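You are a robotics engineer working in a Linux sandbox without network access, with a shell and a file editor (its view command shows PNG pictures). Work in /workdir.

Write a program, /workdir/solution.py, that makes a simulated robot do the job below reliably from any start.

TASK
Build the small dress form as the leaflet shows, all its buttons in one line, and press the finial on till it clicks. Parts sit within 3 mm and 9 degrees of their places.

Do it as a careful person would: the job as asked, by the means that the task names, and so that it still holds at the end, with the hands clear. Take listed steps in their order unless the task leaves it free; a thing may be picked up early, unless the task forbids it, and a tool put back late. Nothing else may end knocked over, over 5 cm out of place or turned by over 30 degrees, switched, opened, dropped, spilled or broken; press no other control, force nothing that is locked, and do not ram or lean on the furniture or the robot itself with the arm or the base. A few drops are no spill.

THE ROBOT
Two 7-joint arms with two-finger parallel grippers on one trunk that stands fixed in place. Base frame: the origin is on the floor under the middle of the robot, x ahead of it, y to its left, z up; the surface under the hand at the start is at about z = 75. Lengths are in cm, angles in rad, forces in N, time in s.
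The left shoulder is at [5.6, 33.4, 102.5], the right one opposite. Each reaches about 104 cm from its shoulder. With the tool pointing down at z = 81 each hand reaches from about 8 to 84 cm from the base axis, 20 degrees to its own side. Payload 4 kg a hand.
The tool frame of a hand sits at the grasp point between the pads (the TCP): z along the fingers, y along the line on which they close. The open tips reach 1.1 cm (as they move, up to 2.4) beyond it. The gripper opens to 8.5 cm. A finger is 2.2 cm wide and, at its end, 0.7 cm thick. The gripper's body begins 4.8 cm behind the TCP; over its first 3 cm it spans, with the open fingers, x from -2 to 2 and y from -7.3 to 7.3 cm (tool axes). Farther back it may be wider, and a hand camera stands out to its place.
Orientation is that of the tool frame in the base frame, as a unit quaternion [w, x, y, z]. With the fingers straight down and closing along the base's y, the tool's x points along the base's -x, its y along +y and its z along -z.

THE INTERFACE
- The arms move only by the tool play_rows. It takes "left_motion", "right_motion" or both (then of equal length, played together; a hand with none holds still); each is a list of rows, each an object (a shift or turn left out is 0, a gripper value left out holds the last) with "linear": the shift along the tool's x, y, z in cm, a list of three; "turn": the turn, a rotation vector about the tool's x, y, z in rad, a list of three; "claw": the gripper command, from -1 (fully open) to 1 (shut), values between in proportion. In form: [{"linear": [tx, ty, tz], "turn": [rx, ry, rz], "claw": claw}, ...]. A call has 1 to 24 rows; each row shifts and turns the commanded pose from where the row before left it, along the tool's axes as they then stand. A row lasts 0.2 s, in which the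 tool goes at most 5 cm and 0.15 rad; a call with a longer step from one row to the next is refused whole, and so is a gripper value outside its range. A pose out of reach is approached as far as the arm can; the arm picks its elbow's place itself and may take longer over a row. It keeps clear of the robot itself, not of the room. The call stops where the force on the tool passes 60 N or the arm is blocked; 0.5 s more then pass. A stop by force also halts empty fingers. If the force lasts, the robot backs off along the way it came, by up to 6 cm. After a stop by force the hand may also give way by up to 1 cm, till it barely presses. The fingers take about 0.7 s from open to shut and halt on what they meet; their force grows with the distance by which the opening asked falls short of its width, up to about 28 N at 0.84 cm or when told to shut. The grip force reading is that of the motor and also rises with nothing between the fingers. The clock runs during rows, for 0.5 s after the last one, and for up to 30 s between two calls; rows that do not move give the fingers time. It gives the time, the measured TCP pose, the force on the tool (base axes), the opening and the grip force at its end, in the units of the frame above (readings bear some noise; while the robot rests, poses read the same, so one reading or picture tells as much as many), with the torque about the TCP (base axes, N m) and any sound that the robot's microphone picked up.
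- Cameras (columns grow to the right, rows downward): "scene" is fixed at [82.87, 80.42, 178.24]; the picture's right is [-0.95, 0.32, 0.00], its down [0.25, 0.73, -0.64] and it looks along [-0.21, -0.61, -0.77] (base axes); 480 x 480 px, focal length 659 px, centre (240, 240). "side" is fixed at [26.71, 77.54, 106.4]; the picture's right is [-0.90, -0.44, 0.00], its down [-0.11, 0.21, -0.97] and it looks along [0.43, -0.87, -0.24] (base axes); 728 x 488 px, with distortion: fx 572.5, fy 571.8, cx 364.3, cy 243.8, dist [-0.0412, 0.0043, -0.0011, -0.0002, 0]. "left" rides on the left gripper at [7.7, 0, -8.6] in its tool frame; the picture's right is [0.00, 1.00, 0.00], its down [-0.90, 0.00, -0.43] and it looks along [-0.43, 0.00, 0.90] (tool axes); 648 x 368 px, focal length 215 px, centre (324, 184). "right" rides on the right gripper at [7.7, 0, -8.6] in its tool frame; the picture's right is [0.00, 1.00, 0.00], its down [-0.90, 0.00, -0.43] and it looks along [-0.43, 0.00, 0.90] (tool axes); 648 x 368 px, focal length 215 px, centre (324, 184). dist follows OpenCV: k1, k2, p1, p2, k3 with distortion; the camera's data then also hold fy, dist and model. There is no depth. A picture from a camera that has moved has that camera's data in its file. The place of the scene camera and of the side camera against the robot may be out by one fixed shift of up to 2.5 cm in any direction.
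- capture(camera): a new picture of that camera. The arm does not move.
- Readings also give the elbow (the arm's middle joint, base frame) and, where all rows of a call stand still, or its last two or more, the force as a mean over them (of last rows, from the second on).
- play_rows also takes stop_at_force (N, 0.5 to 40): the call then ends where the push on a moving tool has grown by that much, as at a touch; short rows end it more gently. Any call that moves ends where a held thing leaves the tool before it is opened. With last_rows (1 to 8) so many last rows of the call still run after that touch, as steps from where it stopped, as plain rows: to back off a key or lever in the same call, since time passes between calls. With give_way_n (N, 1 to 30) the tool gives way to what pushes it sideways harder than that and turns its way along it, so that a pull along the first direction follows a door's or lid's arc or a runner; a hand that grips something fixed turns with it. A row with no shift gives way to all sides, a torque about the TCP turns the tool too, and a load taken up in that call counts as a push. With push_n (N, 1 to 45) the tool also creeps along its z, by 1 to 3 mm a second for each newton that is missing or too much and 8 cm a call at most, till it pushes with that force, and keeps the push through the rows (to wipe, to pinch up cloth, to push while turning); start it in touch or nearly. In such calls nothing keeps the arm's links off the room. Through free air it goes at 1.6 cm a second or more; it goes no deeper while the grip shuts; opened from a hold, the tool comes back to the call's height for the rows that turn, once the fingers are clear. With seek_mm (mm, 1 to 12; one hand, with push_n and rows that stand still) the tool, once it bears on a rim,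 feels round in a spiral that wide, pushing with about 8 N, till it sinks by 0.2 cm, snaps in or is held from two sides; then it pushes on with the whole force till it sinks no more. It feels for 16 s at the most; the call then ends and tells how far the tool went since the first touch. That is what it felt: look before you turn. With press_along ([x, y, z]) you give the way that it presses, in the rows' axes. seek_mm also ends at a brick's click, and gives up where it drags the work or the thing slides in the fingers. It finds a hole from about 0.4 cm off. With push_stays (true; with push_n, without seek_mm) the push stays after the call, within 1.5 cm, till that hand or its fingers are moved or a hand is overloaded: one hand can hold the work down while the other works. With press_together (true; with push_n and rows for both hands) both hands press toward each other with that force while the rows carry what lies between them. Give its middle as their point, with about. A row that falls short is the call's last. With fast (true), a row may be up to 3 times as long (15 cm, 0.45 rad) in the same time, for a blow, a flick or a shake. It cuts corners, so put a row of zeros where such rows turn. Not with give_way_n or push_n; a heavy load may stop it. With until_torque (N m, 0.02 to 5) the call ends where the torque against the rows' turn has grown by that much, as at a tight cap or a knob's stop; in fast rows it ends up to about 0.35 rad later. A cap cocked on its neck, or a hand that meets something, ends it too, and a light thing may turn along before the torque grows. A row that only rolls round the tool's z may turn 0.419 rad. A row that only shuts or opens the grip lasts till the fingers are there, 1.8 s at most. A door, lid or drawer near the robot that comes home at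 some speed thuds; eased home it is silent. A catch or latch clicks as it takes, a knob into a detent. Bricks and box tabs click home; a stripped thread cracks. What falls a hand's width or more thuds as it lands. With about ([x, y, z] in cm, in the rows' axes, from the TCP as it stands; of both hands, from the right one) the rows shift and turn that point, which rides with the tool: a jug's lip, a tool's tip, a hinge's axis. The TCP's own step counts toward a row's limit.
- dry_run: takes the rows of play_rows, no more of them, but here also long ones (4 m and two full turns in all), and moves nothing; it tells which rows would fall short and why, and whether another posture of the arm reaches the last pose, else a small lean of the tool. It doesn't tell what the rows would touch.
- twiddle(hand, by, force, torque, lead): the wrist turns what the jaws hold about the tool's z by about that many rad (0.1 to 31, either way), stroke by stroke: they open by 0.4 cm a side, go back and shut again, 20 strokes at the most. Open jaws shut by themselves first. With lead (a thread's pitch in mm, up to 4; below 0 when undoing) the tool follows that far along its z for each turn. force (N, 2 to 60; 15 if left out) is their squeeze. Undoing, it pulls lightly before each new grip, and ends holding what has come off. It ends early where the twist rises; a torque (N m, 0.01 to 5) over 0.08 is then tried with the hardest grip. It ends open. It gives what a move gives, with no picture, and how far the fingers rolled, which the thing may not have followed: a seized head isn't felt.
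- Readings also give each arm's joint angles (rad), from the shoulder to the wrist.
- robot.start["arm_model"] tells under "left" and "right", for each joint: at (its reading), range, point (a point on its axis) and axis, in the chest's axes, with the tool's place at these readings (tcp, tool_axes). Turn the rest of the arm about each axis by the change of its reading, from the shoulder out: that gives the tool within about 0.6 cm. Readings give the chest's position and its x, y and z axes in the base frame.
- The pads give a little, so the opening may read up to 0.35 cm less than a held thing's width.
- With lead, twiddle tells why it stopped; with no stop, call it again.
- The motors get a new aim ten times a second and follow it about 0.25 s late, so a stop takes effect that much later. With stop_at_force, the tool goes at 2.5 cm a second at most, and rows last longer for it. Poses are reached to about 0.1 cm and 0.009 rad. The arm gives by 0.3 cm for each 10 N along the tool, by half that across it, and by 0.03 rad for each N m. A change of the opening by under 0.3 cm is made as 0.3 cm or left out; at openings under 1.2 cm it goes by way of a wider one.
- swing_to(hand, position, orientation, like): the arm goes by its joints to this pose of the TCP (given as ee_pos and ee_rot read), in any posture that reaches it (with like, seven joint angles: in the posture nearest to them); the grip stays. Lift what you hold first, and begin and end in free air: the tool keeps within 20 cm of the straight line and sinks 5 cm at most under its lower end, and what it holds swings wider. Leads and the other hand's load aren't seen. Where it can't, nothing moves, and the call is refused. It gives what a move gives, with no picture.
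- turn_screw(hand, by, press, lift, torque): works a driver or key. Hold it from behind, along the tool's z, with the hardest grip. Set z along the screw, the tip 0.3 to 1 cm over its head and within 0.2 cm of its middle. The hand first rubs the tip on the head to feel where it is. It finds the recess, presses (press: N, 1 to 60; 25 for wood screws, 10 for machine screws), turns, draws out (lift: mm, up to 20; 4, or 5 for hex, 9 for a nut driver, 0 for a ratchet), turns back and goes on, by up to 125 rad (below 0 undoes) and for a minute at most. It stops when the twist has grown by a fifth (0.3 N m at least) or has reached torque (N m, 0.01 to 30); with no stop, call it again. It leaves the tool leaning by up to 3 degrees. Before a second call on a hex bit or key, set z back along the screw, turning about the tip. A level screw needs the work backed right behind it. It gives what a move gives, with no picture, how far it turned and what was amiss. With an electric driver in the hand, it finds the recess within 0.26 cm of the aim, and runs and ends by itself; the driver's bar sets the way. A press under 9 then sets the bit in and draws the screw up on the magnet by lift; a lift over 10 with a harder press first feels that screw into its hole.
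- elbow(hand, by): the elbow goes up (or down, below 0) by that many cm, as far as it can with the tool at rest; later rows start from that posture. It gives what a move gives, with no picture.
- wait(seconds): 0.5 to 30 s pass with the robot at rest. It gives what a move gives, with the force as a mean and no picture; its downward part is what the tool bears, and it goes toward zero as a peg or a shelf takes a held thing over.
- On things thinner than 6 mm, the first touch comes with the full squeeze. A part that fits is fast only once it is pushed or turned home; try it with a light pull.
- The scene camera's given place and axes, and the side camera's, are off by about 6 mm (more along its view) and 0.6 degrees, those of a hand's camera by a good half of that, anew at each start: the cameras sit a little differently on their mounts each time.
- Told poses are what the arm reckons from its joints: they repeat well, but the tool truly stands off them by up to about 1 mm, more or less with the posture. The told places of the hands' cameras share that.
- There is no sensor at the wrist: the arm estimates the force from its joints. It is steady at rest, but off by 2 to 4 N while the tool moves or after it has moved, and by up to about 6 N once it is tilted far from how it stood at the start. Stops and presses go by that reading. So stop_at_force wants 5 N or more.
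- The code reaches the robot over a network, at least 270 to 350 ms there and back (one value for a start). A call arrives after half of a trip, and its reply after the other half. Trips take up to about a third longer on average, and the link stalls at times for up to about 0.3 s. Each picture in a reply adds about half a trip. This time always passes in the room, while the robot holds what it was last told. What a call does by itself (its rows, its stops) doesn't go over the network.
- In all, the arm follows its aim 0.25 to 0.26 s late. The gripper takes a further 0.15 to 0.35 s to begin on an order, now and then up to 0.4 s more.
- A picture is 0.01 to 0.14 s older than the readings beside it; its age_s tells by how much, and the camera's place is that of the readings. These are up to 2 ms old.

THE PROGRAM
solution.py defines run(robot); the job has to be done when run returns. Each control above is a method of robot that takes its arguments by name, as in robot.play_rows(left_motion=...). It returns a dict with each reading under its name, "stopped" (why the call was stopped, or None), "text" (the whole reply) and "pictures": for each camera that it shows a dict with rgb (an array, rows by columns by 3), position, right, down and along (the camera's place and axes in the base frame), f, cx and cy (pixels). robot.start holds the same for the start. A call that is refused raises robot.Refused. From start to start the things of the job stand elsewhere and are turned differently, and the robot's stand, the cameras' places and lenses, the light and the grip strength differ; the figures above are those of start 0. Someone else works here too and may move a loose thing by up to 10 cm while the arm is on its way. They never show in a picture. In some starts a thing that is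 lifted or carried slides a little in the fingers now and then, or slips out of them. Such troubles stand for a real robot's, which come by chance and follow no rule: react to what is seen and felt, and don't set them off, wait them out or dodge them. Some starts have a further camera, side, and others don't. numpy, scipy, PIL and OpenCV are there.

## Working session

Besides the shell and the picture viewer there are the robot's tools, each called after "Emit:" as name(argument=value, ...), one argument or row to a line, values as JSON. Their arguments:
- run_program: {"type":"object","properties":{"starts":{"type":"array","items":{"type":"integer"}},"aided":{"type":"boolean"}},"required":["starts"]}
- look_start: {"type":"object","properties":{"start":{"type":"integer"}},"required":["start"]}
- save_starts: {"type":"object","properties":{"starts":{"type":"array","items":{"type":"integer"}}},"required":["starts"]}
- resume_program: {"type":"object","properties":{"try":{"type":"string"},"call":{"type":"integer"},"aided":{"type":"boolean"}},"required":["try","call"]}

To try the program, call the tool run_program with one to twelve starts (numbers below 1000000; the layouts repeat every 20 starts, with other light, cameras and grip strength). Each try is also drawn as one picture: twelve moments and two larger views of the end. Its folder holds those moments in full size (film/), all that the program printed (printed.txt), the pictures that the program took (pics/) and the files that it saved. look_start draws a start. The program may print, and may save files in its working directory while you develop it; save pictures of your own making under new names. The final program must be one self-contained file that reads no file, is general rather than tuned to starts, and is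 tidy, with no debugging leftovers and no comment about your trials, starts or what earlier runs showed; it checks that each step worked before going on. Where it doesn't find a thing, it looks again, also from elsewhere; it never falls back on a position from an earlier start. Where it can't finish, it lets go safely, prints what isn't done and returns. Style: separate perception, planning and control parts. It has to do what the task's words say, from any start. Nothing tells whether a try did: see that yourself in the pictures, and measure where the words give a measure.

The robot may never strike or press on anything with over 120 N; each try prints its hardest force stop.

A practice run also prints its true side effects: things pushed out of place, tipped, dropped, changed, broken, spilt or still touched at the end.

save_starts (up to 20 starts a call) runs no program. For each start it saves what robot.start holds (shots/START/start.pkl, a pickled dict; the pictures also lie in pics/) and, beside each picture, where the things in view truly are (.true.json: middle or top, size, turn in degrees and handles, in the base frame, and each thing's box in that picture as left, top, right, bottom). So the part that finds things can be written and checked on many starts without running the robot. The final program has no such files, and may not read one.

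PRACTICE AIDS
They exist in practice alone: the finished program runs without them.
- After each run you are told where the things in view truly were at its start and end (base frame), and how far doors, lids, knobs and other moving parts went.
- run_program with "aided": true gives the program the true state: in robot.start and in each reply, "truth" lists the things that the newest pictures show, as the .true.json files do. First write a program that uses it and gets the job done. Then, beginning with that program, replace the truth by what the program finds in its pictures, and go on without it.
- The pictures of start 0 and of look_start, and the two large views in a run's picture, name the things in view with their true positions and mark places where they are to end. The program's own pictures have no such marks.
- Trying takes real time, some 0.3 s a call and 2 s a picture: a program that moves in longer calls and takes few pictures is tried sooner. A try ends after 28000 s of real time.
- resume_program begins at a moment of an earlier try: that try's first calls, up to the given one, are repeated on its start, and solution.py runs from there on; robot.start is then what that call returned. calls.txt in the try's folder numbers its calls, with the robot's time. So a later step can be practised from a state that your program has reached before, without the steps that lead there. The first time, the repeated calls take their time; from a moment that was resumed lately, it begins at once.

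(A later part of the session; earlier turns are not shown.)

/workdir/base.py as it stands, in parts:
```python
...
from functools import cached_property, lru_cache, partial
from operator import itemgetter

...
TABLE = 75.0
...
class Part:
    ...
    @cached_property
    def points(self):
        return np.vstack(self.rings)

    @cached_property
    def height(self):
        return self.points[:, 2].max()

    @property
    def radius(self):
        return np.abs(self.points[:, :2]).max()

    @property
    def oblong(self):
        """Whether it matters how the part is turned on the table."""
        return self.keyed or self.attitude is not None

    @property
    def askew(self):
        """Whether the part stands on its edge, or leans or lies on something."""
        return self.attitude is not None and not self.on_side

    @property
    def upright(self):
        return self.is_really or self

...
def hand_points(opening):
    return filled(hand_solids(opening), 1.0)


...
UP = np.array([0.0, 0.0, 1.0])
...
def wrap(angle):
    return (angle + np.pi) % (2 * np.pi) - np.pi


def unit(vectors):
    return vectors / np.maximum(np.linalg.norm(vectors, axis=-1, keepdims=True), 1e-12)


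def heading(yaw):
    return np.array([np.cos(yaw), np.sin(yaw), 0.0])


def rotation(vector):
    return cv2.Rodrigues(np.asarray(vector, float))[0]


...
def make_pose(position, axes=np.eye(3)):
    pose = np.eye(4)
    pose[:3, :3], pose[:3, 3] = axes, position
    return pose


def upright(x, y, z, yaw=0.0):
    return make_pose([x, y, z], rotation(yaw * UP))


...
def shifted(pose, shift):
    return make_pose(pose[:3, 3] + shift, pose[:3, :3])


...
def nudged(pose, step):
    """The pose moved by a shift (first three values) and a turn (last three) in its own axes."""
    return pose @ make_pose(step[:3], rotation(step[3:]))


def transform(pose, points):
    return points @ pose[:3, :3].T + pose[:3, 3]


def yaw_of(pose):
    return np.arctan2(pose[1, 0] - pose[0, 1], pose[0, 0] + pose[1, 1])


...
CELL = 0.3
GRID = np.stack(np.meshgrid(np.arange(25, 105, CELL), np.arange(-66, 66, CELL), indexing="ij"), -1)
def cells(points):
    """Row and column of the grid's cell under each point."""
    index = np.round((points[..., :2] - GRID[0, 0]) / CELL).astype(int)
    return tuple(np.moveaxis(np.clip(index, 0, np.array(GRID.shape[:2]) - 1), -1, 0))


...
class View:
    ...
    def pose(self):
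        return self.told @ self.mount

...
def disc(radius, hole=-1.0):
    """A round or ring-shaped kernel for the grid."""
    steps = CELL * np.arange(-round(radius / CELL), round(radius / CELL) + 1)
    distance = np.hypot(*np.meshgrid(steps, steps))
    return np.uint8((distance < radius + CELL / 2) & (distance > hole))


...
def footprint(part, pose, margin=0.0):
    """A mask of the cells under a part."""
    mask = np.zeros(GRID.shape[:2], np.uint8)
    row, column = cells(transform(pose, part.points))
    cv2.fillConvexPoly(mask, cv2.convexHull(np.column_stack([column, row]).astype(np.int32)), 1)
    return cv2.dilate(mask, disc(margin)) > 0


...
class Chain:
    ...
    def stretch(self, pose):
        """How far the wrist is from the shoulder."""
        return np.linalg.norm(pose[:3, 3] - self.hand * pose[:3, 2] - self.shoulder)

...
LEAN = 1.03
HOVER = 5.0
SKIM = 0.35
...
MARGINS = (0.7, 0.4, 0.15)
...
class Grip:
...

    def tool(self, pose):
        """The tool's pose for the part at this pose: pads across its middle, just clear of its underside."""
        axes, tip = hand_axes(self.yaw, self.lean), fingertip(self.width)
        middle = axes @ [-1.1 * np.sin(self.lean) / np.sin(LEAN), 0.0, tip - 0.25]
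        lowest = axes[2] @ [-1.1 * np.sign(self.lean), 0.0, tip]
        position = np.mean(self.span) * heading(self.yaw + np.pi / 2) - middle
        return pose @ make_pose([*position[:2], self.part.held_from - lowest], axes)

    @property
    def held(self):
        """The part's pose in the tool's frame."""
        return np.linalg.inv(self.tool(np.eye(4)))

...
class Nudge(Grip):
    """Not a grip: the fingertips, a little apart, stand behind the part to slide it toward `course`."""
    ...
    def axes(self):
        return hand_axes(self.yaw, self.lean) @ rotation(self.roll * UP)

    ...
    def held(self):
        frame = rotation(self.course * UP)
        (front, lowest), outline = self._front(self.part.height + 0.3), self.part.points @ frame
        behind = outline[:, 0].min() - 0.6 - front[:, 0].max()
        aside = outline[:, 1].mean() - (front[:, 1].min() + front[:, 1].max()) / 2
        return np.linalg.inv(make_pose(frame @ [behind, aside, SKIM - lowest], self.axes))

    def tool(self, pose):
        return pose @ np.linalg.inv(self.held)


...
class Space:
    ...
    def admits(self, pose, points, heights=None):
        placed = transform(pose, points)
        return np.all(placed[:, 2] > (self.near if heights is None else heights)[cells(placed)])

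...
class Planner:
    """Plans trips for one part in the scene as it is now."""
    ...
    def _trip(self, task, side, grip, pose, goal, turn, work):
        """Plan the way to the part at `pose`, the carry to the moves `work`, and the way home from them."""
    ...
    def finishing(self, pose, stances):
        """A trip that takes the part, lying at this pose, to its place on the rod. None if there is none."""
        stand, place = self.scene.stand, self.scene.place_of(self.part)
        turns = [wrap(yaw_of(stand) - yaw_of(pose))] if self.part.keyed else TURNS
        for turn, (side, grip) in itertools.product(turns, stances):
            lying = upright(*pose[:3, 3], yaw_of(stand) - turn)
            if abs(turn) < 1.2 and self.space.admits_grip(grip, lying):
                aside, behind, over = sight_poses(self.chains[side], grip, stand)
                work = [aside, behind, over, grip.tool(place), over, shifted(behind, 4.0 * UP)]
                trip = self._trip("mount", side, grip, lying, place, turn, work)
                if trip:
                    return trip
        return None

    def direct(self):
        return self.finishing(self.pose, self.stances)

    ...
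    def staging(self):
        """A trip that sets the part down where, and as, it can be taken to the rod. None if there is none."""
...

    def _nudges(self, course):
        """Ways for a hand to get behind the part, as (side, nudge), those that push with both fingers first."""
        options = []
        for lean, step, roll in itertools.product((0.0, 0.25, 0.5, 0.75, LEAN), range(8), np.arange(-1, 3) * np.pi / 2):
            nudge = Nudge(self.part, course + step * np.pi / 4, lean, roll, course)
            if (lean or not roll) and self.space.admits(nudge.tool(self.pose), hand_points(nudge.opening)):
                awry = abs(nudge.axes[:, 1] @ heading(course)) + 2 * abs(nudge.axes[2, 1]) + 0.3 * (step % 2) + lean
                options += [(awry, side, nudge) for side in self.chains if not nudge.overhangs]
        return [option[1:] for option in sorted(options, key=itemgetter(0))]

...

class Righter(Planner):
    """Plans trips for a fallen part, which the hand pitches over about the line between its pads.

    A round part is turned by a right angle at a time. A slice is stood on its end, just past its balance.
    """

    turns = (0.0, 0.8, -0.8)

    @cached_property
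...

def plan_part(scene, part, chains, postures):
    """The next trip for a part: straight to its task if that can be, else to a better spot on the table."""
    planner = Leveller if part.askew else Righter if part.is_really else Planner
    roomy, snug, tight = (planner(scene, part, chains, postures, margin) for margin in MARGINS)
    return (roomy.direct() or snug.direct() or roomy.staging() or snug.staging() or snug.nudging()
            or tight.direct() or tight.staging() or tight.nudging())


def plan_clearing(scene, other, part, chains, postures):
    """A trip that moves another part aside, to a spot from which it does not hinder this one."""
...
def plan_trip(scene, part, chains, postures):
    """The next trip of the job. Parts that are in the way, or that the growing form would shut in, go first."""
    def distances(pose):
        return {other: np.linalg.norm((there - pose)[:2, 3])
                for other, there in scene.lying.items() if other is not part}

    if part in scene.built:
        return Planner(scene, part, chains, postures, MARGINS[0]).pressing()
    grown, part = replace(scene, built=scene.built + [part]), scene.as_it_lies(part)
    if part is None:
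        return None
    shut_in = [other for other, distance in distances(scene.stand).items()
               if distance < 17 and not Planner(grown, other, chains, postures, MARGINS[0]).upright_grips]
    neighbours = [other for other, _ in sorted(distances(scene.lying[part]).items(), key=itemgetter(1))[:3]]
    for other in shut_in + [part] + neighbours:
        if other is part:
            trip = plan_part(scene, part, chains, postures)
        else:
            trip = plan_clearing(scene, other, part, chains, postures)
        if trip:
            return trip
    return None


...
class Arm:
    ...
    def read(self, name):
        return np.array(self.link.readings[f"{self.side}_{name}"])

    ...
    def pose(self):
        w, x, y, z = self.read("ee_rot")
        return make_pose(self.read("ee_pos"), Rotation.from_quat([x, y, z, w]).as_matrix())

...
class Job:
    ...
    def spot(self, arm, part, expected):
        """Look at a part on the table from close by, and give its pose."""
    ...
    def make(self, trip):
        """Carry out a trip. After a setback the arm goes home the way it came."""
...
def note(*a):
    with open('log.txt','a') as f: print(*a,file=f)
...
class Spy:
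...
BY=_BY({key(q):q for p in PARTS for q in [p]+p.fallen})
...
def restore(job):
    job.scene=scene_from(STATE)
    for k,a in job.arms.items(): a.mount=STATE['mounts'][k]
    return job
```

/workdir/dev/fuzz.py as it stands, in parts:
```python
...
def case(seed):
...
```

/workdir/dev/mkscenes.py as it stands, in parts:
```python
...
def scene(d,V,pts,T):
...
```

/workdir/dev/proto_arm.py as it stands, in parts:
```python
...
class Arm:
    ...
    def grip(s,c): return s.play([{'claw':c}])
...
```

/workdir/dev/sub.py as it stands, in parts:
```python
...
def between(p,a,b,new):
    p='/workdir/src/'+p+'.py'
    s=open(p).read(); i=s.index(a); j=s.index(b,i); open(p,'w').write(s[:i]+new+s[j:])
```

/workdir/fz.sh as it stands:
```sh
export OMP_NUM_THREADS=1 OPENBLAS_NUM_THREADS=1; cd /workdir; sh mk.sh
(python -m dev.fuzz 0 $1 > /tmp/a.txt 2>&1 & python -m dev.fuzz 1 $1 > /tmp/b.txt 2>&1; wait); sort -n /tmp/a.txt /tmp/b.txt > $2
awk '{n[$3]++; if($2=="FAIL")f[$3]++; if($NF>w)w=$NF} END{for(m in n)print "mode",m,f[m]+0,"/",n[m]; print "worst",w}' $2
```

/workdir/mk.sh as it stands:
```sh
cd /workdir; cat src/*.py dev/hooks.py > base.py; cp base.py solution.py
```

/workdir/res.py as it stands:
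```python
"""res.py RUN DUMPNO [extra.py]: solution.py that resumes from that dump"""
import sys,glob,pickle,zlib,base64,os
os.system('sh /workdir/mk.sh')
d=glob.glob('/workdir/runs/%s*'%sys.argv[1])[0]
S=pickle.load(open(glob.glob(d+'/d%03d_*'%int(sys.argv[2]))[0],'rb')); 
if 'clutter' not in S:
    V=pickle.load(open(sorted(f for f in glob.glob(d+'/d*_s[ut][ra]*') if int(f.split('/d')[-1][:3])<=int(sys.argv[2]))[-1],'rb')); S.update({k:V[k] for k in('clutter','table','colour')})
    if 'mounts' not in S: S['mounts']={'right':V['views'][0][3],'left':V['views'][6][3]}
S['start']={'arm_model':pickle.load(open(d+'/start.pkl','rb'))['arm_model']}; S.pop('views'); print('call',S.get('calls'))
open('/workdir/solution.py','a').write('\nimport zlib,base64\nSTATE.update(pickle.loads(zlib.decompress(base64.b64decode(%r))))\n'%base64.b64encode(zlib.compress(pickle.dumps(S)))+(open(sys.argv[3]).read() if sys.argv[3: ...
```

```bash
cd /workdir && grep FAIL /tmp/f1.txt | cut -d' ' -f1 > /tmp/hard2.txt; cat > dev/why2.py <<'E'
from dev.fuzz import *
for seed in map(int,open(sys.argv[1]).read().split()):
    run,mode,sc,part,C,Q=case(seed); pl=Planner(sc,part,C,Q,.15); o=[]
    core = part.points - 0.9 * unit((part.points - part.points.mean(0)) * [1, 1, 0])
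    for k in range(24):
        course=k*np.pi/12-yaw_of(pl.pose); way=[nudged(pl.pose,[*s*heading(course),0,0,0]) for s in range(16)]
        free=next((i for i in range(1,16) if not pl.space.admits(way[i],core)),16)-1
        if free<2: continue
        ns=pl._nudges(course); best=-1; nr=0
        for side,n in ns:
            L=next((i for i in range(free+1) if not(C[side].stretch(n.tool(way[i]))<72 and pl.space.admits(n.tool(way[i]),hand_points(1.4)))),free+1)-1
            best=max(best,L)
        if ns: o.append('%d:%d/%d'%(k*15,best,free))
    print(seed,part.name,np.round(pl.pose[:2,3]),np.round(sc.stand[:2,3]),' '.join(o),flush=True)
E
python -m dev.why2 /tmp/hard2.txt
```

```text
2 yellow slice [ 71. -33.] [68. 10.] 60:3/3 75:3/3 90:3/3 135:4/4 150:3/3 330:7/7
7 teal slice [74.  2.] [64.  4.] 45:-1/6 60:1/9 75:4/15 90:6/15 105:2/2 240:4/15 255:2/13 270:13/13 285:3/13 300:0/15
13 neck ring [72.  9.] [64.  7.] 90:-1/15 105:-1/15 120:-1/15 270:3/12 285:5/12 300:0/14
22 pink slice [74. 18.] [67. 12.] 90:-1/3 105:-1/3 120:-1/7 135:6/6 300:6/11 315:8/8 330:6/6 345:3/6
31 neck ring [ 72. -15.] [72. -7.] 0:2/15 15:2/15 180:1/11
79 neck ring [73.  1.] [65. -0.] 90:2/15 105:-1/15 255:2/2 270:5/15 285:1/15
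91 yellow slice [79. -8.] [65.  1.] 270:2/2 285:2/2 300:2/2 315:3/3
106 finial [77. -2.] [72. -7.] 150:1/15 300:2/15 315:4/7 330:6/6 345:1/5
109 orange slice [ 77. -15.] [72. -7.] 
179 neck ring [73.  2.] [67.  6.] 45:-1/12 225:0/15 240:-1/10
197 finial [72.  4.] [64.  4.] 75:0/15 90:5/15 105:0/15 120:2/15 240:2/2 255:3/15 270:5/15 285:0/15 300:4/15
205 neck ring [ 80. -12.] [72. -7.] 15:-1/6 30:-1/3 45:-1/2 60:-1/3 75:-1/5 90:-1/15 105:-1/4 120:0/2 135:1/2 150:-1/2 165:-1/2 180:2/2
209 yellow slice [74. -4.] [69.  7.] 0:4/4 15:4/4 30:4/4 45:5/5 165:-1/3 180:11/11 195:3/11 345:2/2
220 neck ring [76. 12.] [67. 12.] 60:-1/11 75:3/15 90:-1/15 105:1/15 120:3/15 135:-1/2 150:1/2 210:1/2 225:0/2 240:3/15 255:2/15 270:5/14 285:4/15 300:-1/15
242 hip disc [ 86. -10.] [65.  1.] 330:1/2
259 teal slice [74. -7.] [64. -3.] 75:3/3 90:7/15 255:1/7 270:1/7 285:0/3
353 neck piece [68. -1.] [64.  7.] 0:1/15 15:1/15 195:-1/6 210:-1/8 225:1/15
415 shoulder slice [78.  0.] [64.  7.] 0:4/8 165:-1/6 180:1/8 195:4/7 240:2/2 285:2/2 300:2/2 315:3/3 330:1/5 345:-1/8
434 yellow slice [73. -0.] [64.  7.] 15:0/2 180:1/2 195:4/4
444 neck piece [82. -4.] [69.  7.] 0:12/12 15:-1/10 30:-1/9 45:-1/6 135:-1/10 150:-1/11 165:-1/15 180:-1/15 195:0/15 210:1/7 225:5/5 240:3/4 255:2/3 270:2/3 285:3/3 300:2/4 315:2/5 330:2/9 345:1/12
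```

```bash
cd /workdir && cat > /tmp/e.py <<'E'
from dev.sub import *
f='42_plan'
between(f,'    def _nudges(self, course):','class Righter','''    def _slid(self, course, length):
        return nudged(self.pose, [*length * heading(course), 0.0, 0.0, 0.0])

    def _nudges(self, course):
        """Ways to slide the part along a course, as (how far, side, nudge), those that use both fingers first."""
        core = self.part.points - 0.9 * unit((self.part.points - self.part.points.mean(0)) * [1, 1, 0])
        way = [self.pose, *takewhile(lambda pose: self.space.admits(pose, core),
                                     (self._slid(course, length) for length in range(1, 16)))]
        options = []
        for lean, step, roll in itertools.product((0.0, 0.25, 0.5, 0.75, LEAN), range(8), np.arange(-1, 3) * np.pi / 2):
            nudge = Nudge(self.part, course + step * np.pi / 4, lean, roll, course)
            if len(way) > 2 and (lean or not roll) and not nudge.overhangs:
                tools = list(takewhile(lambda tool: self.space.admits(tool, nudge.loaded), map(nudge.tool, way)))
                awry = abs(nudge.axes[:, 1] @ heading(course)) + 2 * abs(nudge.axes[2, 1]) + 0.3 * (step % 2) + lean
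                for side, chain in self.chains.items():
                    reached = list(takewhile(lambda tool: chain.stretch(tool) < 72, tools))
                    options.append((awry, len(reached) - 1, side, nudge))
        return [option[1:] for option in sorted(options, key=itemgetter(0))]

    def _slide(self, goal, nudges):
        """A trip that slides the part to the goal with one of the nudges."""
        for side, nudge in nudges:
            start, end = nudge.tool(self.pose), nudge.tool(goal)
            work = [shifted(start, HOVER * UP), start, end, shifted(end, HOVER * UP)]
            trip = self._trip("nudge", side, nudge, self.pose, goal, 0.0, work)
            if trip:
                return trip
        return None

    def _slides(self, lengths, margin, useful):
        """Trips that slide the part to a `useful` spot, each with a planner for going on from there."""
        on_table = (cv2.dilate(np.uint8(self.scene.table), disc(4.0)) > 0) | footprint(self.part, self.pose, 5.0)
        courses = sorted(np.arange(24) * np.pi / 12, key=lambda course: abs(np.sin(2 * course)))
        options = lru_cache(self._nudges)
        for length, course in itertools.product(lengths, courses):
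            goal = self._slid(course, length)
            nudges = [option[1:] for option in options(course) if option[0] >= length]
            if nudges and on_table[cells(goal[:3, 3])]:
                there = replace(self.scene, lying={**self.scene.lying, self.part: goal})
                onward = type(self)(there, self.part, self.chains, self.postures, margin)
                trip = useful(onward) and self._slide(goal, nudges[:6])
                if trip:
                    yield trip, onward

    def nudging(self):
        """A trip that slides the part out of a tight spot. None if there is none."""
        slides = self._slides((3, 5, 8, 11, 15), MARGINS[0], lambda onward: onward.upright_grips)
        return next((trip for trip, onward in itertools.islice(slides, 6) if onward.direct() or onward.staging()), None)

    def edging(self):
        """A trip that slides the part to where a second one can slide it out. None if there is none."""
        slides = self._slides((11, 8, 6, 5, 4, 3, 2), MARGINS[-1], lambda onward: True)
        return next((trip for trip, onward in itertools.islice(slides, 10) if onward.nudging()), None)


''')
sub(f,'''    def tool(self, pose):
        return pose @ np.linalg.inv(self.held)
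''','''    @property
    def loaded(self):
        return hand_points(self.opening)

    def tool(self, pose):
        return pose @ self._behind
''')
sub(f,'''    def held(self):
        frame =''','''    def _behind(self):
        frame =''')
sub(f,'return np.linalg.inv(make_pose(frame @ [behind, aside, SKIM - lowest], self.axes))','return make_pose(frame @ [behind, aside, SKIM - lowest], self.axes)')
sub(f,'''        if trip:
            return trip
    return None
''' if 0 else '''            trip = plan_clearing(scene, other, part, chains, postures)
        if trip:
            return trip
    return None''','''            trip = plan_clearing(scene, other, part, chains, postures)
        if trip:
            return trip
    return planner_for(part)(scene, part, chains, postures, MARGINS[-1]).edging()''')
sub(f,'''def plan_part(scene''','''def planner_for(part):
    return Leveller if part.askew else Righter if part.is_really else Planner


def plan_part(scene''')
sub(f,'''    planner = Leveller if part.askew else Righter if part.is_really else Planner
    roomy, snug, tight = (planner(scene''','''    roomy, snug, tight = (planner_for(part)(scene''')
sub('00_head','from operator','from itertools import takewhile\nfrom operator')
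E
PYTHONPATH=. python /tmp/e.py && time timeout 560 sh fz.sh /tmp/hard2.txt /tmp/f2.txt; sort -n /tmp/a.txt /tmp/b.txt
```

```text
mode 0 1 / 1
mode 1 9 / 12
mode 2 5 / 7
worst 52.2
2 FAIL 2 028_start111 yellow_slice 71,-33 r44 - 34.8
7 ok 1 034_start220 teal_slice 74,2 r10 nsm 52.0
13 FAIL 1 034_start219 neck_ring 72,9 r8 - 19.6
22 ok 1 028_start110 pink_slice 74,18 r9 nnsm 40.6
31 FAIL 1 028_start104 neck_ring 72,-15 r8 - 11.1
79 FAIL 1 025_start18 neck_ring 73,1 r8 - 12.6
91 FAIL 1 028_start109 yellow_slice 79,-8 r17 - 31.7
106 FAIL 1 028_start104 finial 77,-2 r7 - 9.8
109 FAIL 1 028_start104 orange_slice 77,-15 r9 - 12.7
179 FAIL 2 034_start221 neck_ring 73,2 r7 - 8.4
197 ok 2 034_start220 finial 72,4 r8 nnm 4.6
205 FAIL 1 028_start104 neck_ring 80,-12 r10 - 16.2
209 ok 2 028_start108 yellow_slice 74,-4 r12 <shou>snsm 2.0
220 ok 1 028_start110 neck_ring 76,12 r9 nnsm 25.4
242 FAIL 2 028_start109 hip_disc 86,-10 r24 - 26.8
259 FAIL 1 027_start13 teal_slice 74,-7 r10 - 14.1
353 FAIL 2 025_start19 neck_piece 68,-1 r9 - 21.3
415 FAIL 1 027_start19 shoulder_slice 78,0 r15 - 52.2
434 FAIL 2 034_start219 yellow_slice 73,-0 r11 - 18.5
444 FAIL 0 028_start108 neck_piece 82,-4 r18 - 52.2
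real	4m49.296s
user	7m49.296s
sys	0m5.235s
```

```bash
cd /workdir && cat dev/slips.py; python -m dev.slips 2>&1 | tail -40; ls runs/033_start220; head -5 runs/033_start220/printed.txt; sed -n 95,135p runs/033_start220/calls.txt | cut -c1-200
```

```text
import re,glob,pickle,sys
import numpy as np
sys.path.insert(0,'/workdir')
N={'shoulder slice':'cream shoulder slice','finial':'top finial'}
for run in sorted(sum((glob.glob('/workdir/runs/%s*'%r) for r in sys.argv[1:]),[])):
    L=open(run+'/log.txt').read().splitlines(); trip=None; seen=set()
    for i,l in enumerate(L):
        m=re.match(r'([\d.]+) call \d+ d (\d+) (.*?) (shift|mount|tip|nudge|press) (\w+) lean (\S+)',l)
        if m: trip=m; stage='lift/carry'
        if l.startswith('  held'): stage='at rod'
        if ('left the tool' in l or 'slipped out' in l) and trip and trip[2] not in seen:
            seen.add(trip[2]); f=[g for g in sorted(glob.glob(run+'/d*_survey.pkl')) if int(g[-14:-11])>int(trip[2])]
            if not f: continue
            t=pickle.load(open(f[0],'rb'))['truth'].get(N.get(trip[3],trip[3])); t0=pickle.load(open(glob.glob(run+'/d%03d*'%int(trip[2]))[0],'rb'))['truth'].get(N.get(trip[3],trip[3]))
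            print(run[-12:],trip[3],trip[4],trip[6][:4],stage,'thud' if 'thud' in l else '',re.findall(r'row \d+',l),'tilt',t['tilt'],'z',t['centre'][2],'moved %.0f'%np.linalg.norm(np.subtract(t['centre'],t0['centre'])))
calls.txt
film
film.png
pics
printed.txt
solution.py
Setback: the right arm fell short: stopped in row 7 (right hand): the held thing left the tool; the commanded pose is now the measured one.
Setback: no way was found to the turned column.
Setback: no way was found to the turned column.
Setback: no way was found to the turned column.
Setback: no way was found to the turned column.
95 195.6 s capture
96 199.1 s play_rows
97 210.5 s play_rows
98 211.9 s play_rows
99 218.0 s swing_to
100 221.0 s play_rows
101 223.2 s play_rows
102 224.5 s wait
103 224.8 s capture
104 226.7 s play_rows
105 228.0 s wait
106 228.3 s capture
107 230.3 s play_rows
108 231.6 s wait
109 231.9 s capture
110 233.8 s play_rows
111 235.1 s wait
112 235.4 s capture
113 237.4 s play_rows
114 238.7 s wait
115 239.0 s capture
116 240.7 s play_rows
117 244.7 s play_rows
118 250.8 s swing_to
119 252.3 s play_rows
120 253.7 s play_rows
121 258.4 s play_rows
122 260.9 s play_rows
123 262.2 s wait
124 262.6 s capture
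125 264.1 s play_rows
126 267.4 s play_rows
127 268.8 s play_rows
128 270.6 s play_rows
129 273.2 s play_rows
130 275.1 s play_rows
131 277.8 s play_rows
132 280.0 s play_rows
133 281.4 s play_rows
134 283.1 s play_rows
135 284.4 s wait
```

```bash
cd /workdir && python -m dev.slips 017 021 025 027 028 034 2>&1 | tail -40; sed -n 135,150p runs/033_start220/calls.txt | tr '\n' ';'; ls runs/033_start220/film runs/033_start220/pics | head -40 | tr '\n' ' '
```

```text
/021_start13 hip disc mount 1.03 lift/carry  ['row 5'] tilt 0 z 75.4 moved 0
/021_start13 red slice shift 0.0 lift/carry  ['row 5'] tilt 0 z 75.8 moved 1
/021_start13 red slice shift 0.0 lift/carry  ['row 5'] tilt 0 z 75.8 moved 1
/021_start13 red slice shift 0.0 lift/carry  ['row 5'] tilt 0 z 75.8 moved 2
/021_start13 red slice shift 0.0 lift/carry  ['row 5'] tilt 0 z 75.8 moved 1
/021_start15 green slice mount 1.03 lift/carry  ['row 5'] tilt 0 z 75.8 moved 4
/025_start16 hip disc mount 1.03 lift/carry  ['row 5'] tilt 0 z 75.4 moved 0
/025_start16 teal slice shift -0.2 lift/carry  ['row 4'] tilt 0 z 75.8 moved 0
/025_start16 teal slice shift 0.0 lift/carry  ['row 5'] tilt 0 z 75.8 moved 1
/025_start16 teal slice shift 0.0 lift/carry  ['row 5'] tilt 0 z 75.8 moved 0
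/025_start16 teal slice shift 0.0 lift/carry  ['row 5'] tilt 0 z 75.8 moved 0
/025_start16 teal slice shift 0.0 lift/carry  ['row 1'] tilt 0 z 75.8 moved 0
/025_start17 yellow slice shift 0.75 lift/carry  ['row 6'] tilt 180 z 75.8 moved 15
/025_start17 teal slice mount 1.03 at rod  ['row 4'] tilt 0 z 91.5 moved 22
/025_start17 neck piece mount 1.03 lift/carry  ['row 5'] tilt 0 z 75.7 moved 0
/025_start19 teal slice shift 0.0 lift/carry  ['row 5'] tilt 0 z 75.8 moved 1
/025_start19 teal slice shift 0.0 lift/carry  ['row 5'] tilt 0 z 75.8 moved 1
/025_start19 teal slice shift 0.0 lift/carry  ['row 5'] tilt 0 z 75.8 moved 1
/025_start19 teal slice shift 0.0 lift/carry  ['row 5'] tilt 0 z 75.8 moved 1
/025_start19 teal slice shift 0.0 lift/carry  ['row 5'] tilt 0 z 75.8 moved 1
/025_start60 red slice mount 1.03 lift/carry  ['row 5'] tilt 0 z 75.8 moved 0
/027_start13 yellow slice shift 0.0 lift/carry  ['row 10'] tilt 0 z 75.8 moved 4
/027_start16 teal slice shift -0.2 lift/carry  ['row 5'] tilt 0 z 75.8 moved 1
028_start100 pink slice shift 0.25 lift/carry  ['row 10'] tilt 0 z 75.8 moved 10
028_start106 pink slice mount 1.03 lift/carry  ['row 5'] tilt 0 z 75.8 moved 0
028_start106 shoulder slice mount 1.03 at rod thud ['row 6'] tilt 121 z 76.6 moved 17
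028_start110 pink slice shift 0.0 lift/carry  ['row 5'] tilt 0 z 75.8 moved 0
028_start110 orange slice shift 0.0 lift/carry  ['row 7'] tilt 0 z 75.8 moved 36
028_start110 teal slice mount 1.03 lift/carry thud ['row 8'] tilt 0 z 75.8 moved 8
028_start111 teal slice shift 0.0 lift/carry  ['row 5'] tilt 0 z 75.8 moved 1
028_start111 shoulder slice mount 1.03 lift/carry  ['row 5'] tilt 106 z 76.7 moved 1
034_start212 orange slice mount 1.03 lift/carry  ['row 5'] tilt 0 z 75.8 moved 0
034_start212 shoulder slice mount 1.03 lift/carry thud ['row 9'] tilt 0 z 76.0 moved 14
034_start219 teal slice shift 0.0 lift/carry  ['row 5'] tilt 0 z 75.8 moved 1
034_start220 yellow slice shift 0.0 lift/carry  ['row 5'] tilt 0 z 75.8 moved 1
135 284.4 s wait;136 284.7 s capture;137 289.3 s play_rows;138 297.0 s swing_to;139 298.6 s play_rows;140 300.0 s play_rows;141 306.7 s play_rows;142 309.1 s play_rows;143 310.4 s wait;144 310.7 s capture;145 312.3 s play_rows;146 315.3 s play_rows;147 316.9 s play_rows;148 318.7 s play_rows;149 321.7 s play_rows;150 324.9 s play_rows;runs/033_start220/film: 00_0s.png 01_57s.png 02_102s.png 03_185s.png 04_297s.png 05_476s.png 06_671s.png 07_922s.png 08_1138s.png 09_1409s.png 10_1648s.png 11_1931s.png  runs/033_start220/pics: 000_left.json 000_left.png 000_right.json 000_right.png 000_scene.json 000_scene.png 000_side.json 000_side.png 015_right.json 015_right.png 019_right.json 019_right.png 023_right.json 023_right.png 027_right.json 027_right.png 030_right.json 030_right.png 034_right.json 034_right.png 043_left.json 043_left.png 047_left.json 047_left.png 051_left.json 
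```

```bash
cd /workdir && cat > /tmp/e.py <<'E'
from dev.sub import *
f='42_plan'
sub(f,'''        on_table = (cv2.dilate(np.uint8(self.scene.table), disc(4.0)) > 0) | footprint(self.part, self.pose, 5.0)
''','''        off_table = CELL * ndimage.distance_transform_edt(~self.scene.table)
        on_table = off_table <= max(4.0, off_table[cells(self.pose[:3, 3])] + 1.0)
''')
E
PYTHONPATH=. python /tmp/e.py; cat dev/x_one.py; cat dev/x_askew.py | head -50; python res.py 034_start212 78; grep -n "shoulder\|SETBACK" runs/034_start212/log.txt | head -20 | cut -c1-170
```

```text
def run(robot):
    robot = Spy(robot); job = restore(Job(robot))
    job.survey(); job.advance(); job.survey()

def run(robot):
    robot = Spy(robot); job = Job(robot); sc = job.scene; job.survey()
    def ctx(): return {s: a.chain for s, a in job.arms.items()}, {s: a.read("joint angles") for s, a in job.arms.items()}
    def place(part, xy, z, yaws):
        """put the part down at xy, z (ignoring what is there), by a trip to a spot high above"""
        pl = Planner(sc, part, *ctx(), 0.4)
        for (side, grip), yaw in itertools.product(pl.upright_grips, yaws):
            turn = wrap(yaw - yaw_of(pl.pose)); goal = upright(*xy, z, yaw)
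            over = shifted(grip.tool(goal), 7 * UP)
            trip = pl._trip("tip", side, grip, pl.pose, goal, turn, [over, shifted(over, -UP), over])
            if trip: job.make(trip); sc.dropped.add(part); return True
    def recover(part):
        job.surveyed = False
        for k in range(6):
            try:
                if not job.surveyed: job.survey()
                now = sc.as_it_lies(part)
                if now is None or not now.is_really: break
                trip = plan_part(sc, now, *ctx())
                if not trip: note('NOPLAN'); dump(job,'noplan'); break
                job.make(trip)
            except Setback as e: note('SETBACK', e); job.surveyed = False
        note('==== end', part.name, now and now.is_really is None, TR(part.name))
    flat = (ndimage.morphological_gradient(sc.clutter, 3) == 0) & (sc.clutter > TABLE)
    inner = ndimage.distance_transform_edt(flat) * CELL > 4.5
    spots = GRID[inner]; spots = spots[np.argsort(np.linalg.norm(spots - [50, 0], axis=1))]
    for name, how, arg in CASES:
        part = BY[name]; note('==== case', name, how)
        try:
            foot = sc.stand[:3, 3]
            if how == 'book': ok = len(spots) and place(part, spots[0], sc.clutter[cells(spots[0])] + .1, (0, 1.57, 3.14, -1.57))
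            if how == 'foot': ok = place(part, (foot + 8.0 * heading(3.14))[:2], TABLE + .9, (0, 3.14))
            if how == 'on':
                q = sc.lying[BY[arg[0]]]; ok = place(part, transform(q, np.array([0, arg[1], 0]))[:2], TABLE + 1.7, [yaw_of(q) + arg[2], yaw_of(q) + arg[2] + 3.14])
            if ok: recover(part)
            else: note('cannot place')
        except Setback as e: note('SETBACK', e)
CASES = [('shoulder slice', 'on', ('blue slice', 1.0, 1.0)), ('red slice', 'book', 0), ('orange slice', 'book', 0), ('turned column', 'book', 0)]
call 767
107:SETBACK 960.7 the orange slice has slipped out
152:1396.6 call 608 d 71 shoulder slice shift left lean 0.0 yaw 0.0 to [64.00 6.00 75.00 y-70.7 t0.0]
153:  spot shoulder slice moved [0.13 0.  ] score 0.92 0.95 [63.18 7.80 75.02 y56.7 t0.0] T[63.3, 7.9, 76.0] y57.0 t0
156:  spot shoulder slice moved [0.14 0.  ] score 0.82 0.84 [63.92 5.88 75.00 y-70.5 t0.0] T[64.0, 6.0, 76.0] y-70.0 t0
157:1459.8 call 629 d 74 shoulder slice mount left lean 1.03 yaw 3.14 to [66.77 -7.73 93.90 y-70.7 t0.0]
158:  spot shoulder slice moved [0.16 0.  ] score 0.88 0.94 [63.82 5.75 75.01 y-70.3 t0.0] T[64.0, 6.0, 76.0] y-70.0 t0
162:SETBACK 1513.6 the left arm fell short: stopped in row 9 (left hand): the held thing left the tool; the commanded pose is now the measured one
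163:    option shoulder slice False False 0.55 [58.76 -7.43 75.01 y-79.1 t0.0] T[58.7, -7.3, 76.0] y-79.0 t0
164:  sureness shoulder slice 2.0
165:    askew? shoulder slice 0.68 0.0 None T[58.7, -7.3, 76.0] y-79.0 t0
166:    option shoulder slice False False 0.66 [58.75 -7.45 75.01 y100.8 t0.0] T[58.7, -7.3, 76.0] y-79.0 t0
167:    askew? shoulder slice 0.68 0.0 None T[58.7, -7.3, 76.0] y-79.0 t0
171:SETBACK 1767.2 no way was found to the shoulder slice
172:    option shoulder slice False False 0.57 [58.79 -7.43 75.02 y100.9 t0.0] T[58.7, -7.3, 76.0] y-79.0 t0
173:  sureness shoulder slice 2.0
174:    askew? shoulder slice 0.69 0.0 None T[58.7, -7.3, 76.0] y-79.0 t0
175:    option shoulder slice False False 0.63 [58.78 -7.45 75.01 y-79.0 t0.0] T[58.7, -7.3, 76.0] y-79.0 t0
176:    askew? shoulder slice 0.65 0.0 None T[58.7, -7.3, 76.0] y-79.0 t0
180:SETBACK 2041.0 no way was found to the shoulder slice
181:    option shoulder slice False False 0.55 [58.79 -7.45 75.01 y-79.0 t0.0] T[58.7, -7.3, 76.0] y-79.0 t0
```

Emit:
resume_program(
  try="034_start212",
  call=767,
  aided=true,
)

```text
start 212: the program ran to its end; ended at 2252 s after 231 calls; force stops 0; side effects: none; picture: runs/035_start212/film.png
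truly, at the start (base frame, cm): dress form foot middle [67.1, -7.5, 87.2], turned -71.0 degrees; turned column middle [53.2, 2.5, 76.6], turned 114.0 degrees; hip disc middle [50.2, -8.3, 75.4], turned 174.0 degrees; blue slice middle [68.4, 25.3, 75.8], turned -100.0 degrees; yellow slice middle [49.3, -26.1, 75.8], turned -75.0 degrees; green slice middle [49.2, 11.2, 75.8], turned -89.0 degrees; pink slice middle [76.9, 22.9, 75.8], turned -4.0 degrees; purple slice middle [59.8, -43.4, 75.8], turned 82.0 degrees; orange slice middle [72.9, 13.9, 75.8], turned 95.0 degrees; teal slice middle [59.9, -32.7, 75.8], turned 96.0 degrees; red slice middle [51.1, 26.1, 75.8], turned -117.0 degrees; cream shoulder slice middle [63.3, 7.9, 76.0], turned 57.0 degrees; neck piece middle [52.4, -16.5, 75.7], turned 156.0 degrees; neck ring middle [67.0, -35.4, 75.4], turned 177.0 degrees; top finial middle [60.3, -19.6, 76.3], turned -61.0 degrees; book middle [77.3, -25.7, 78.9], turned -96.0 degrees
truly, at the end (base frame, cm): dress form foot middle [67.1, -7.6, 87.2], turned -71.0 degrees; turned column middle [67.1, -7.7, 78.6], turned 87.0 degrees; hip disc middle [67.1, -7.6, 80.6], turned 174.0 degrees; blue slice middle [67.1, -7.6, 81.9], turned -71.0 degrees; yellow slice middle [67.0, -7.5, 83.5], turned -71.0 degrees; green slice middle [67.1, -7.6, 85.1], turned -71.0 degrees; pink slice middle [67.1, -7.6, 86.7], turned -71.0 degrees; purple slice middle [66.8, -7.7, 88.2], turned -71.0 degrees; orange slice middle [66.5, -7.7, 89.8], turned -71.0 degrees; teal slice middle [66.6, -7.8, 91.4], turned -70.0 degrees; red slice middle [66.9, -7.6, 93.0], turned -70.0 degrees; cream shoulder slice middle [67.1, -7.6, 94.9], turned -71.0 degrees; neck piece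 middle [67.1, -7.6, 96.6], turned 155.0 degrees; neck ring middle [67.1, -7.6, 97.8], turned 118.0 degrees; top finial middle [67.1, -7.6, 99.8], turned -61.0 degrees
Done: the form is built and the finial has clicked.
```

```bash
cd /workdir && cat > dev/x_nudge.py <<'E'

def run(robot):
    robot = Spy(robot); job = restore(Job(robot)); sc = job.scene
    def ctx(): return {s: a.chain for s, a in job.arms.items()}, {s: a.read("joint angles") for s, a in job.arms.items()}
    N={'shoulder slice':'cream shoulder slice','finial':'top finial'}
    rng=np.random.default_rng(1); mid=GRID[sc.table].mean(0)
    for name,lean,steps,rolls in CASES:
        part=BY[name]; pl=Planner(sc,part,*ctx(),0.7); trip=None
        for course in rng.permutation(24)*np.pi/12:
            goal=pl._slid(course,5)
            if not sc.table[cells(goal[:3,3])]: continue
            ns=[(s,n) for L,s,n in pl._nudges(course) if L>=5 and n.lean==lean and round((n.yaw-course)/np.pi*4) in steps and round(n.roll/np.pi*2) in rolls]
            trip=pl._slide(goal,ns[:4])
            if trip: break
        if not trip: note('==== none',name,lean,steps,rolls); continue
        try: job.make(trip)
        except Setback as e: note('SETBACK',e)
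        robot.capture(camera='scene'); t=TRUE[N.get(name,name)]
        now=upright(*t['centre'][:2],TABLE,np.radians(t['yaw'])); f=rotation(-(yaw_of(pl.pose)+course)*UP)
        note('====',name,lean,round((trip.grip.yaw-course)/np.pi*4),round(trip.grip.roll/np.pi*2),'course',round(np.degrees(course)),'moved',(f@(np.array(t['centre'])-transform(pl.pose,part.points.mean(0))))[:2],'turn',round(np.degrees(wrap(2*(yaw_of(now)-yaw_of(pl.pose)))/2)),'tilt',t['tilt'])
        now=now@make_pose(-part.points.mean(0)*[1,1,0]); sc.lying[part]=now
CASES=[('neck ring',.5,(2,6),(0,)),('neck ring',.75,(2,6),(1,-1)),('neck ring',1.03,(4,),(0,)),('neck ring',1.03,(4,),(1,-1)),('neck ring',.5,(3,5),(0,1,-1,2)),
 ('finial',.75,(2,6),(0,)),('finial',1.03,(4,),(0,)),('finial',.5,(1,7),(0,1,-1,2)),('finial',.25,(4,),(1,-1)),('neck piece',.5,(2,6),(1,-1)),('neck piece',.75,(3,5),(0,1,-1,2)),
 ('hip disc',1.03,(2,6),(0,)),('hip disc',.5,(0,),(0,)),('turned column',.75,(4,),(0,)),('turned column',.5,(2,6),(1,-1)),
 ('red slice',.75,(2,6),(0,)),('teal slice',1.03,(4,),(0,)),('shoulder slice',.5,(4,),(0,)),('shoulder slice',.75,(2,6),(1,-1)),('blue slice',.5,(3,5),(0,2)),('green slice',1.03,(3,5),(1,-1)),('purple slice',.5,(0,),(2,))]
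E
ls runs/034_start220 | head -8 | tr '\n' ' '; python res.py 034_start220 3 dev/x_nudge.py
```

```text
calls.txt d001_survey.pkl d002_rod.pkl d003_state.pkl d004_spot.pkl d005_aim.pkl d006_mounted.pkl d007_state.pkl call 117
```

Emit:
resume_program(
  try="034_start220",
  call=117,
  aided=true,
)

```text
start 220: the program ran to its end; ended at 689 s after 161 calls; force stops 0; side effects: none; picture: runs/036_start220/film.png
truly, at the start (base frame, cm): dress form foot middle [64.3, 3.8, 87.2], turned 87.0 degrees; turned column middle [77.9, -8.5, 76.6], turned -151.0 degrees; hip disc middle [50.9, 3.1, 75.4], turned 46.0 degrees; blue slice middle [67.1, 27.1, 75.8], turned -79.0 degrees; yellow slice middle [46.9, -29.4, 75.8], turned -22.0 degrees; green slice middle [50.0, 17.3, 75.8], turned -63.0 degrees; pink slice middle [76.1, 31.5, 75.8], turned 174.0 degrees; purple slice middle [48.2, -15.7, 75.8], turned 78.0 degrees; orange slice middle [76.5, 8.2, 75.8], turned 116.0 degrees; teal slice middle [57.2, -18.5, 75.8], turned -112.0 degrees; red slice middle [56.8, 33.8, 75.8], turned 21.0 degrees; cream shoulder slice middle [59.2, 23.5, 76.0], turned -93.0 degrees; neck piece middle [60.9, -6.4, 75.7], turned 42.0 degrees; neck ring middle [55.5, -37.6, 75.4], turned -172.0 degrees; top finial middle [69.4, -32.8, 76.3], turned 134.0 degrees; book middle [77.3, -20.7, 78.9], turned -96.0 degrees
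truly, at the end (base frame, cm): dress form foot middle [64.3, 3.8, 87.2], turned 87.0 degrees; turned column middle [77.9, -8.5, 76.6], turned -151.0 degrees; hip disc middle [49.8, -4.7, 75.4], turned 42.0 degrees; blue slice middle [66.3, 31.2, 75.8], turned -79.0 degrees; yellow slice middle [46.9, -29.4, 75.8], turned -22.0 degrees; green slice middle [53.3, 19.4, 75.8], turned -63.0 degrees; pink slice middle [76.1, 31.5, 75.8], turned 174.0 degrees; purple slice middle [51.4, -13.0, 75.8], turned 96.0 degrees; orange slice middle [76.5, 8.2, 75.8], turned 116.0 degrees; teal slice middle [57.2, -18.5, 75.8], turned -112.0 degrees; red slice middle [59.5, 32.0, 75.8], turned 40.0 degrees; cream shoulder slice middle [59.2, 23.5, 76.0], turned -93.0 degrees; neck piece middle [69.3, -7.9, 75.7], turned 51.0 degrees; neck ring middle [62.3, -26.0, 75.4], turned -178.0 degrees; top finial middle [63.3, -28.9, 76.3], turned 142.0 degrees
```

```bash
cd /workdir && grep -v "^[0-9.]* call" runs/036_start220/log.txt | cut -c1-170
```

```text
==== neck ring 0.5 2 0 course 105 moved [ 3.93 -0.39] turn 37 tilt 0
==== neck ring 0.75 2 -1 course 270 moved [4.29 0.37] turn -1 tilt 0
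==== neck ring 1.03 4 0 course 255 moved [3.86 0.03] turn 5 tilt 0
==== none neck ring 1.03 (4,) (1, -1)
==== neck ring 0.5 3 -1 course 180 moved [ 3.99 -0.21] turn -1 tilt 0
==== none finial 0.75 (2, 6) (0,)
==== none finial 1.03 (4,) (0,)
==== finial 0.5 1 -1 course 105 moved [2.45 1.34] turn -57 tilt 0
==== finial 0.25 4 -1 course 15 moved [ 4.53 -0.12] turn 6 tilt 0
==== neck piece 0.5 6 1 course 270 moved [4.25 0.56] turn -22 tilt 0
==== neck piece 0.75 5 -1 course 300 moved [4.13 0.34] turn 4 tilt 0
==== hip disc 1.03 6 0 course 300 moved [ 3.88 -0.09] turn 86 tilt 0
==== hip disc 0.5 0 0 course 225 moved [4.1  0.04] turn -1 tilt 0
==== none turned column 0.75 (4,) (0,)
==== none turned column 0.5 (2, 6) (1, -1)
==== red slice 0.75 2 0 course 315 moved [ 3.26 -0.51] turn 20 tilt 0
==== none teal slice 1.03 (4,) (0,)
==== none shoulder slice 0.5 (4,) (0,)
==== none shoulder slice 0.75 (2, 6) (1, -1)
==== blue slice 0.5 3 0 course 180 moved [ 4.25 -0.13] turn 0 tilt 0
==== green slice 1.03 3 -1 course 105 moved [ 3.97 -0.63] turn 1 tilt 0
==== purple slice 0.5 0 2 course 315 moved [4.14 0.3 ] turn 18 tilt 0
```

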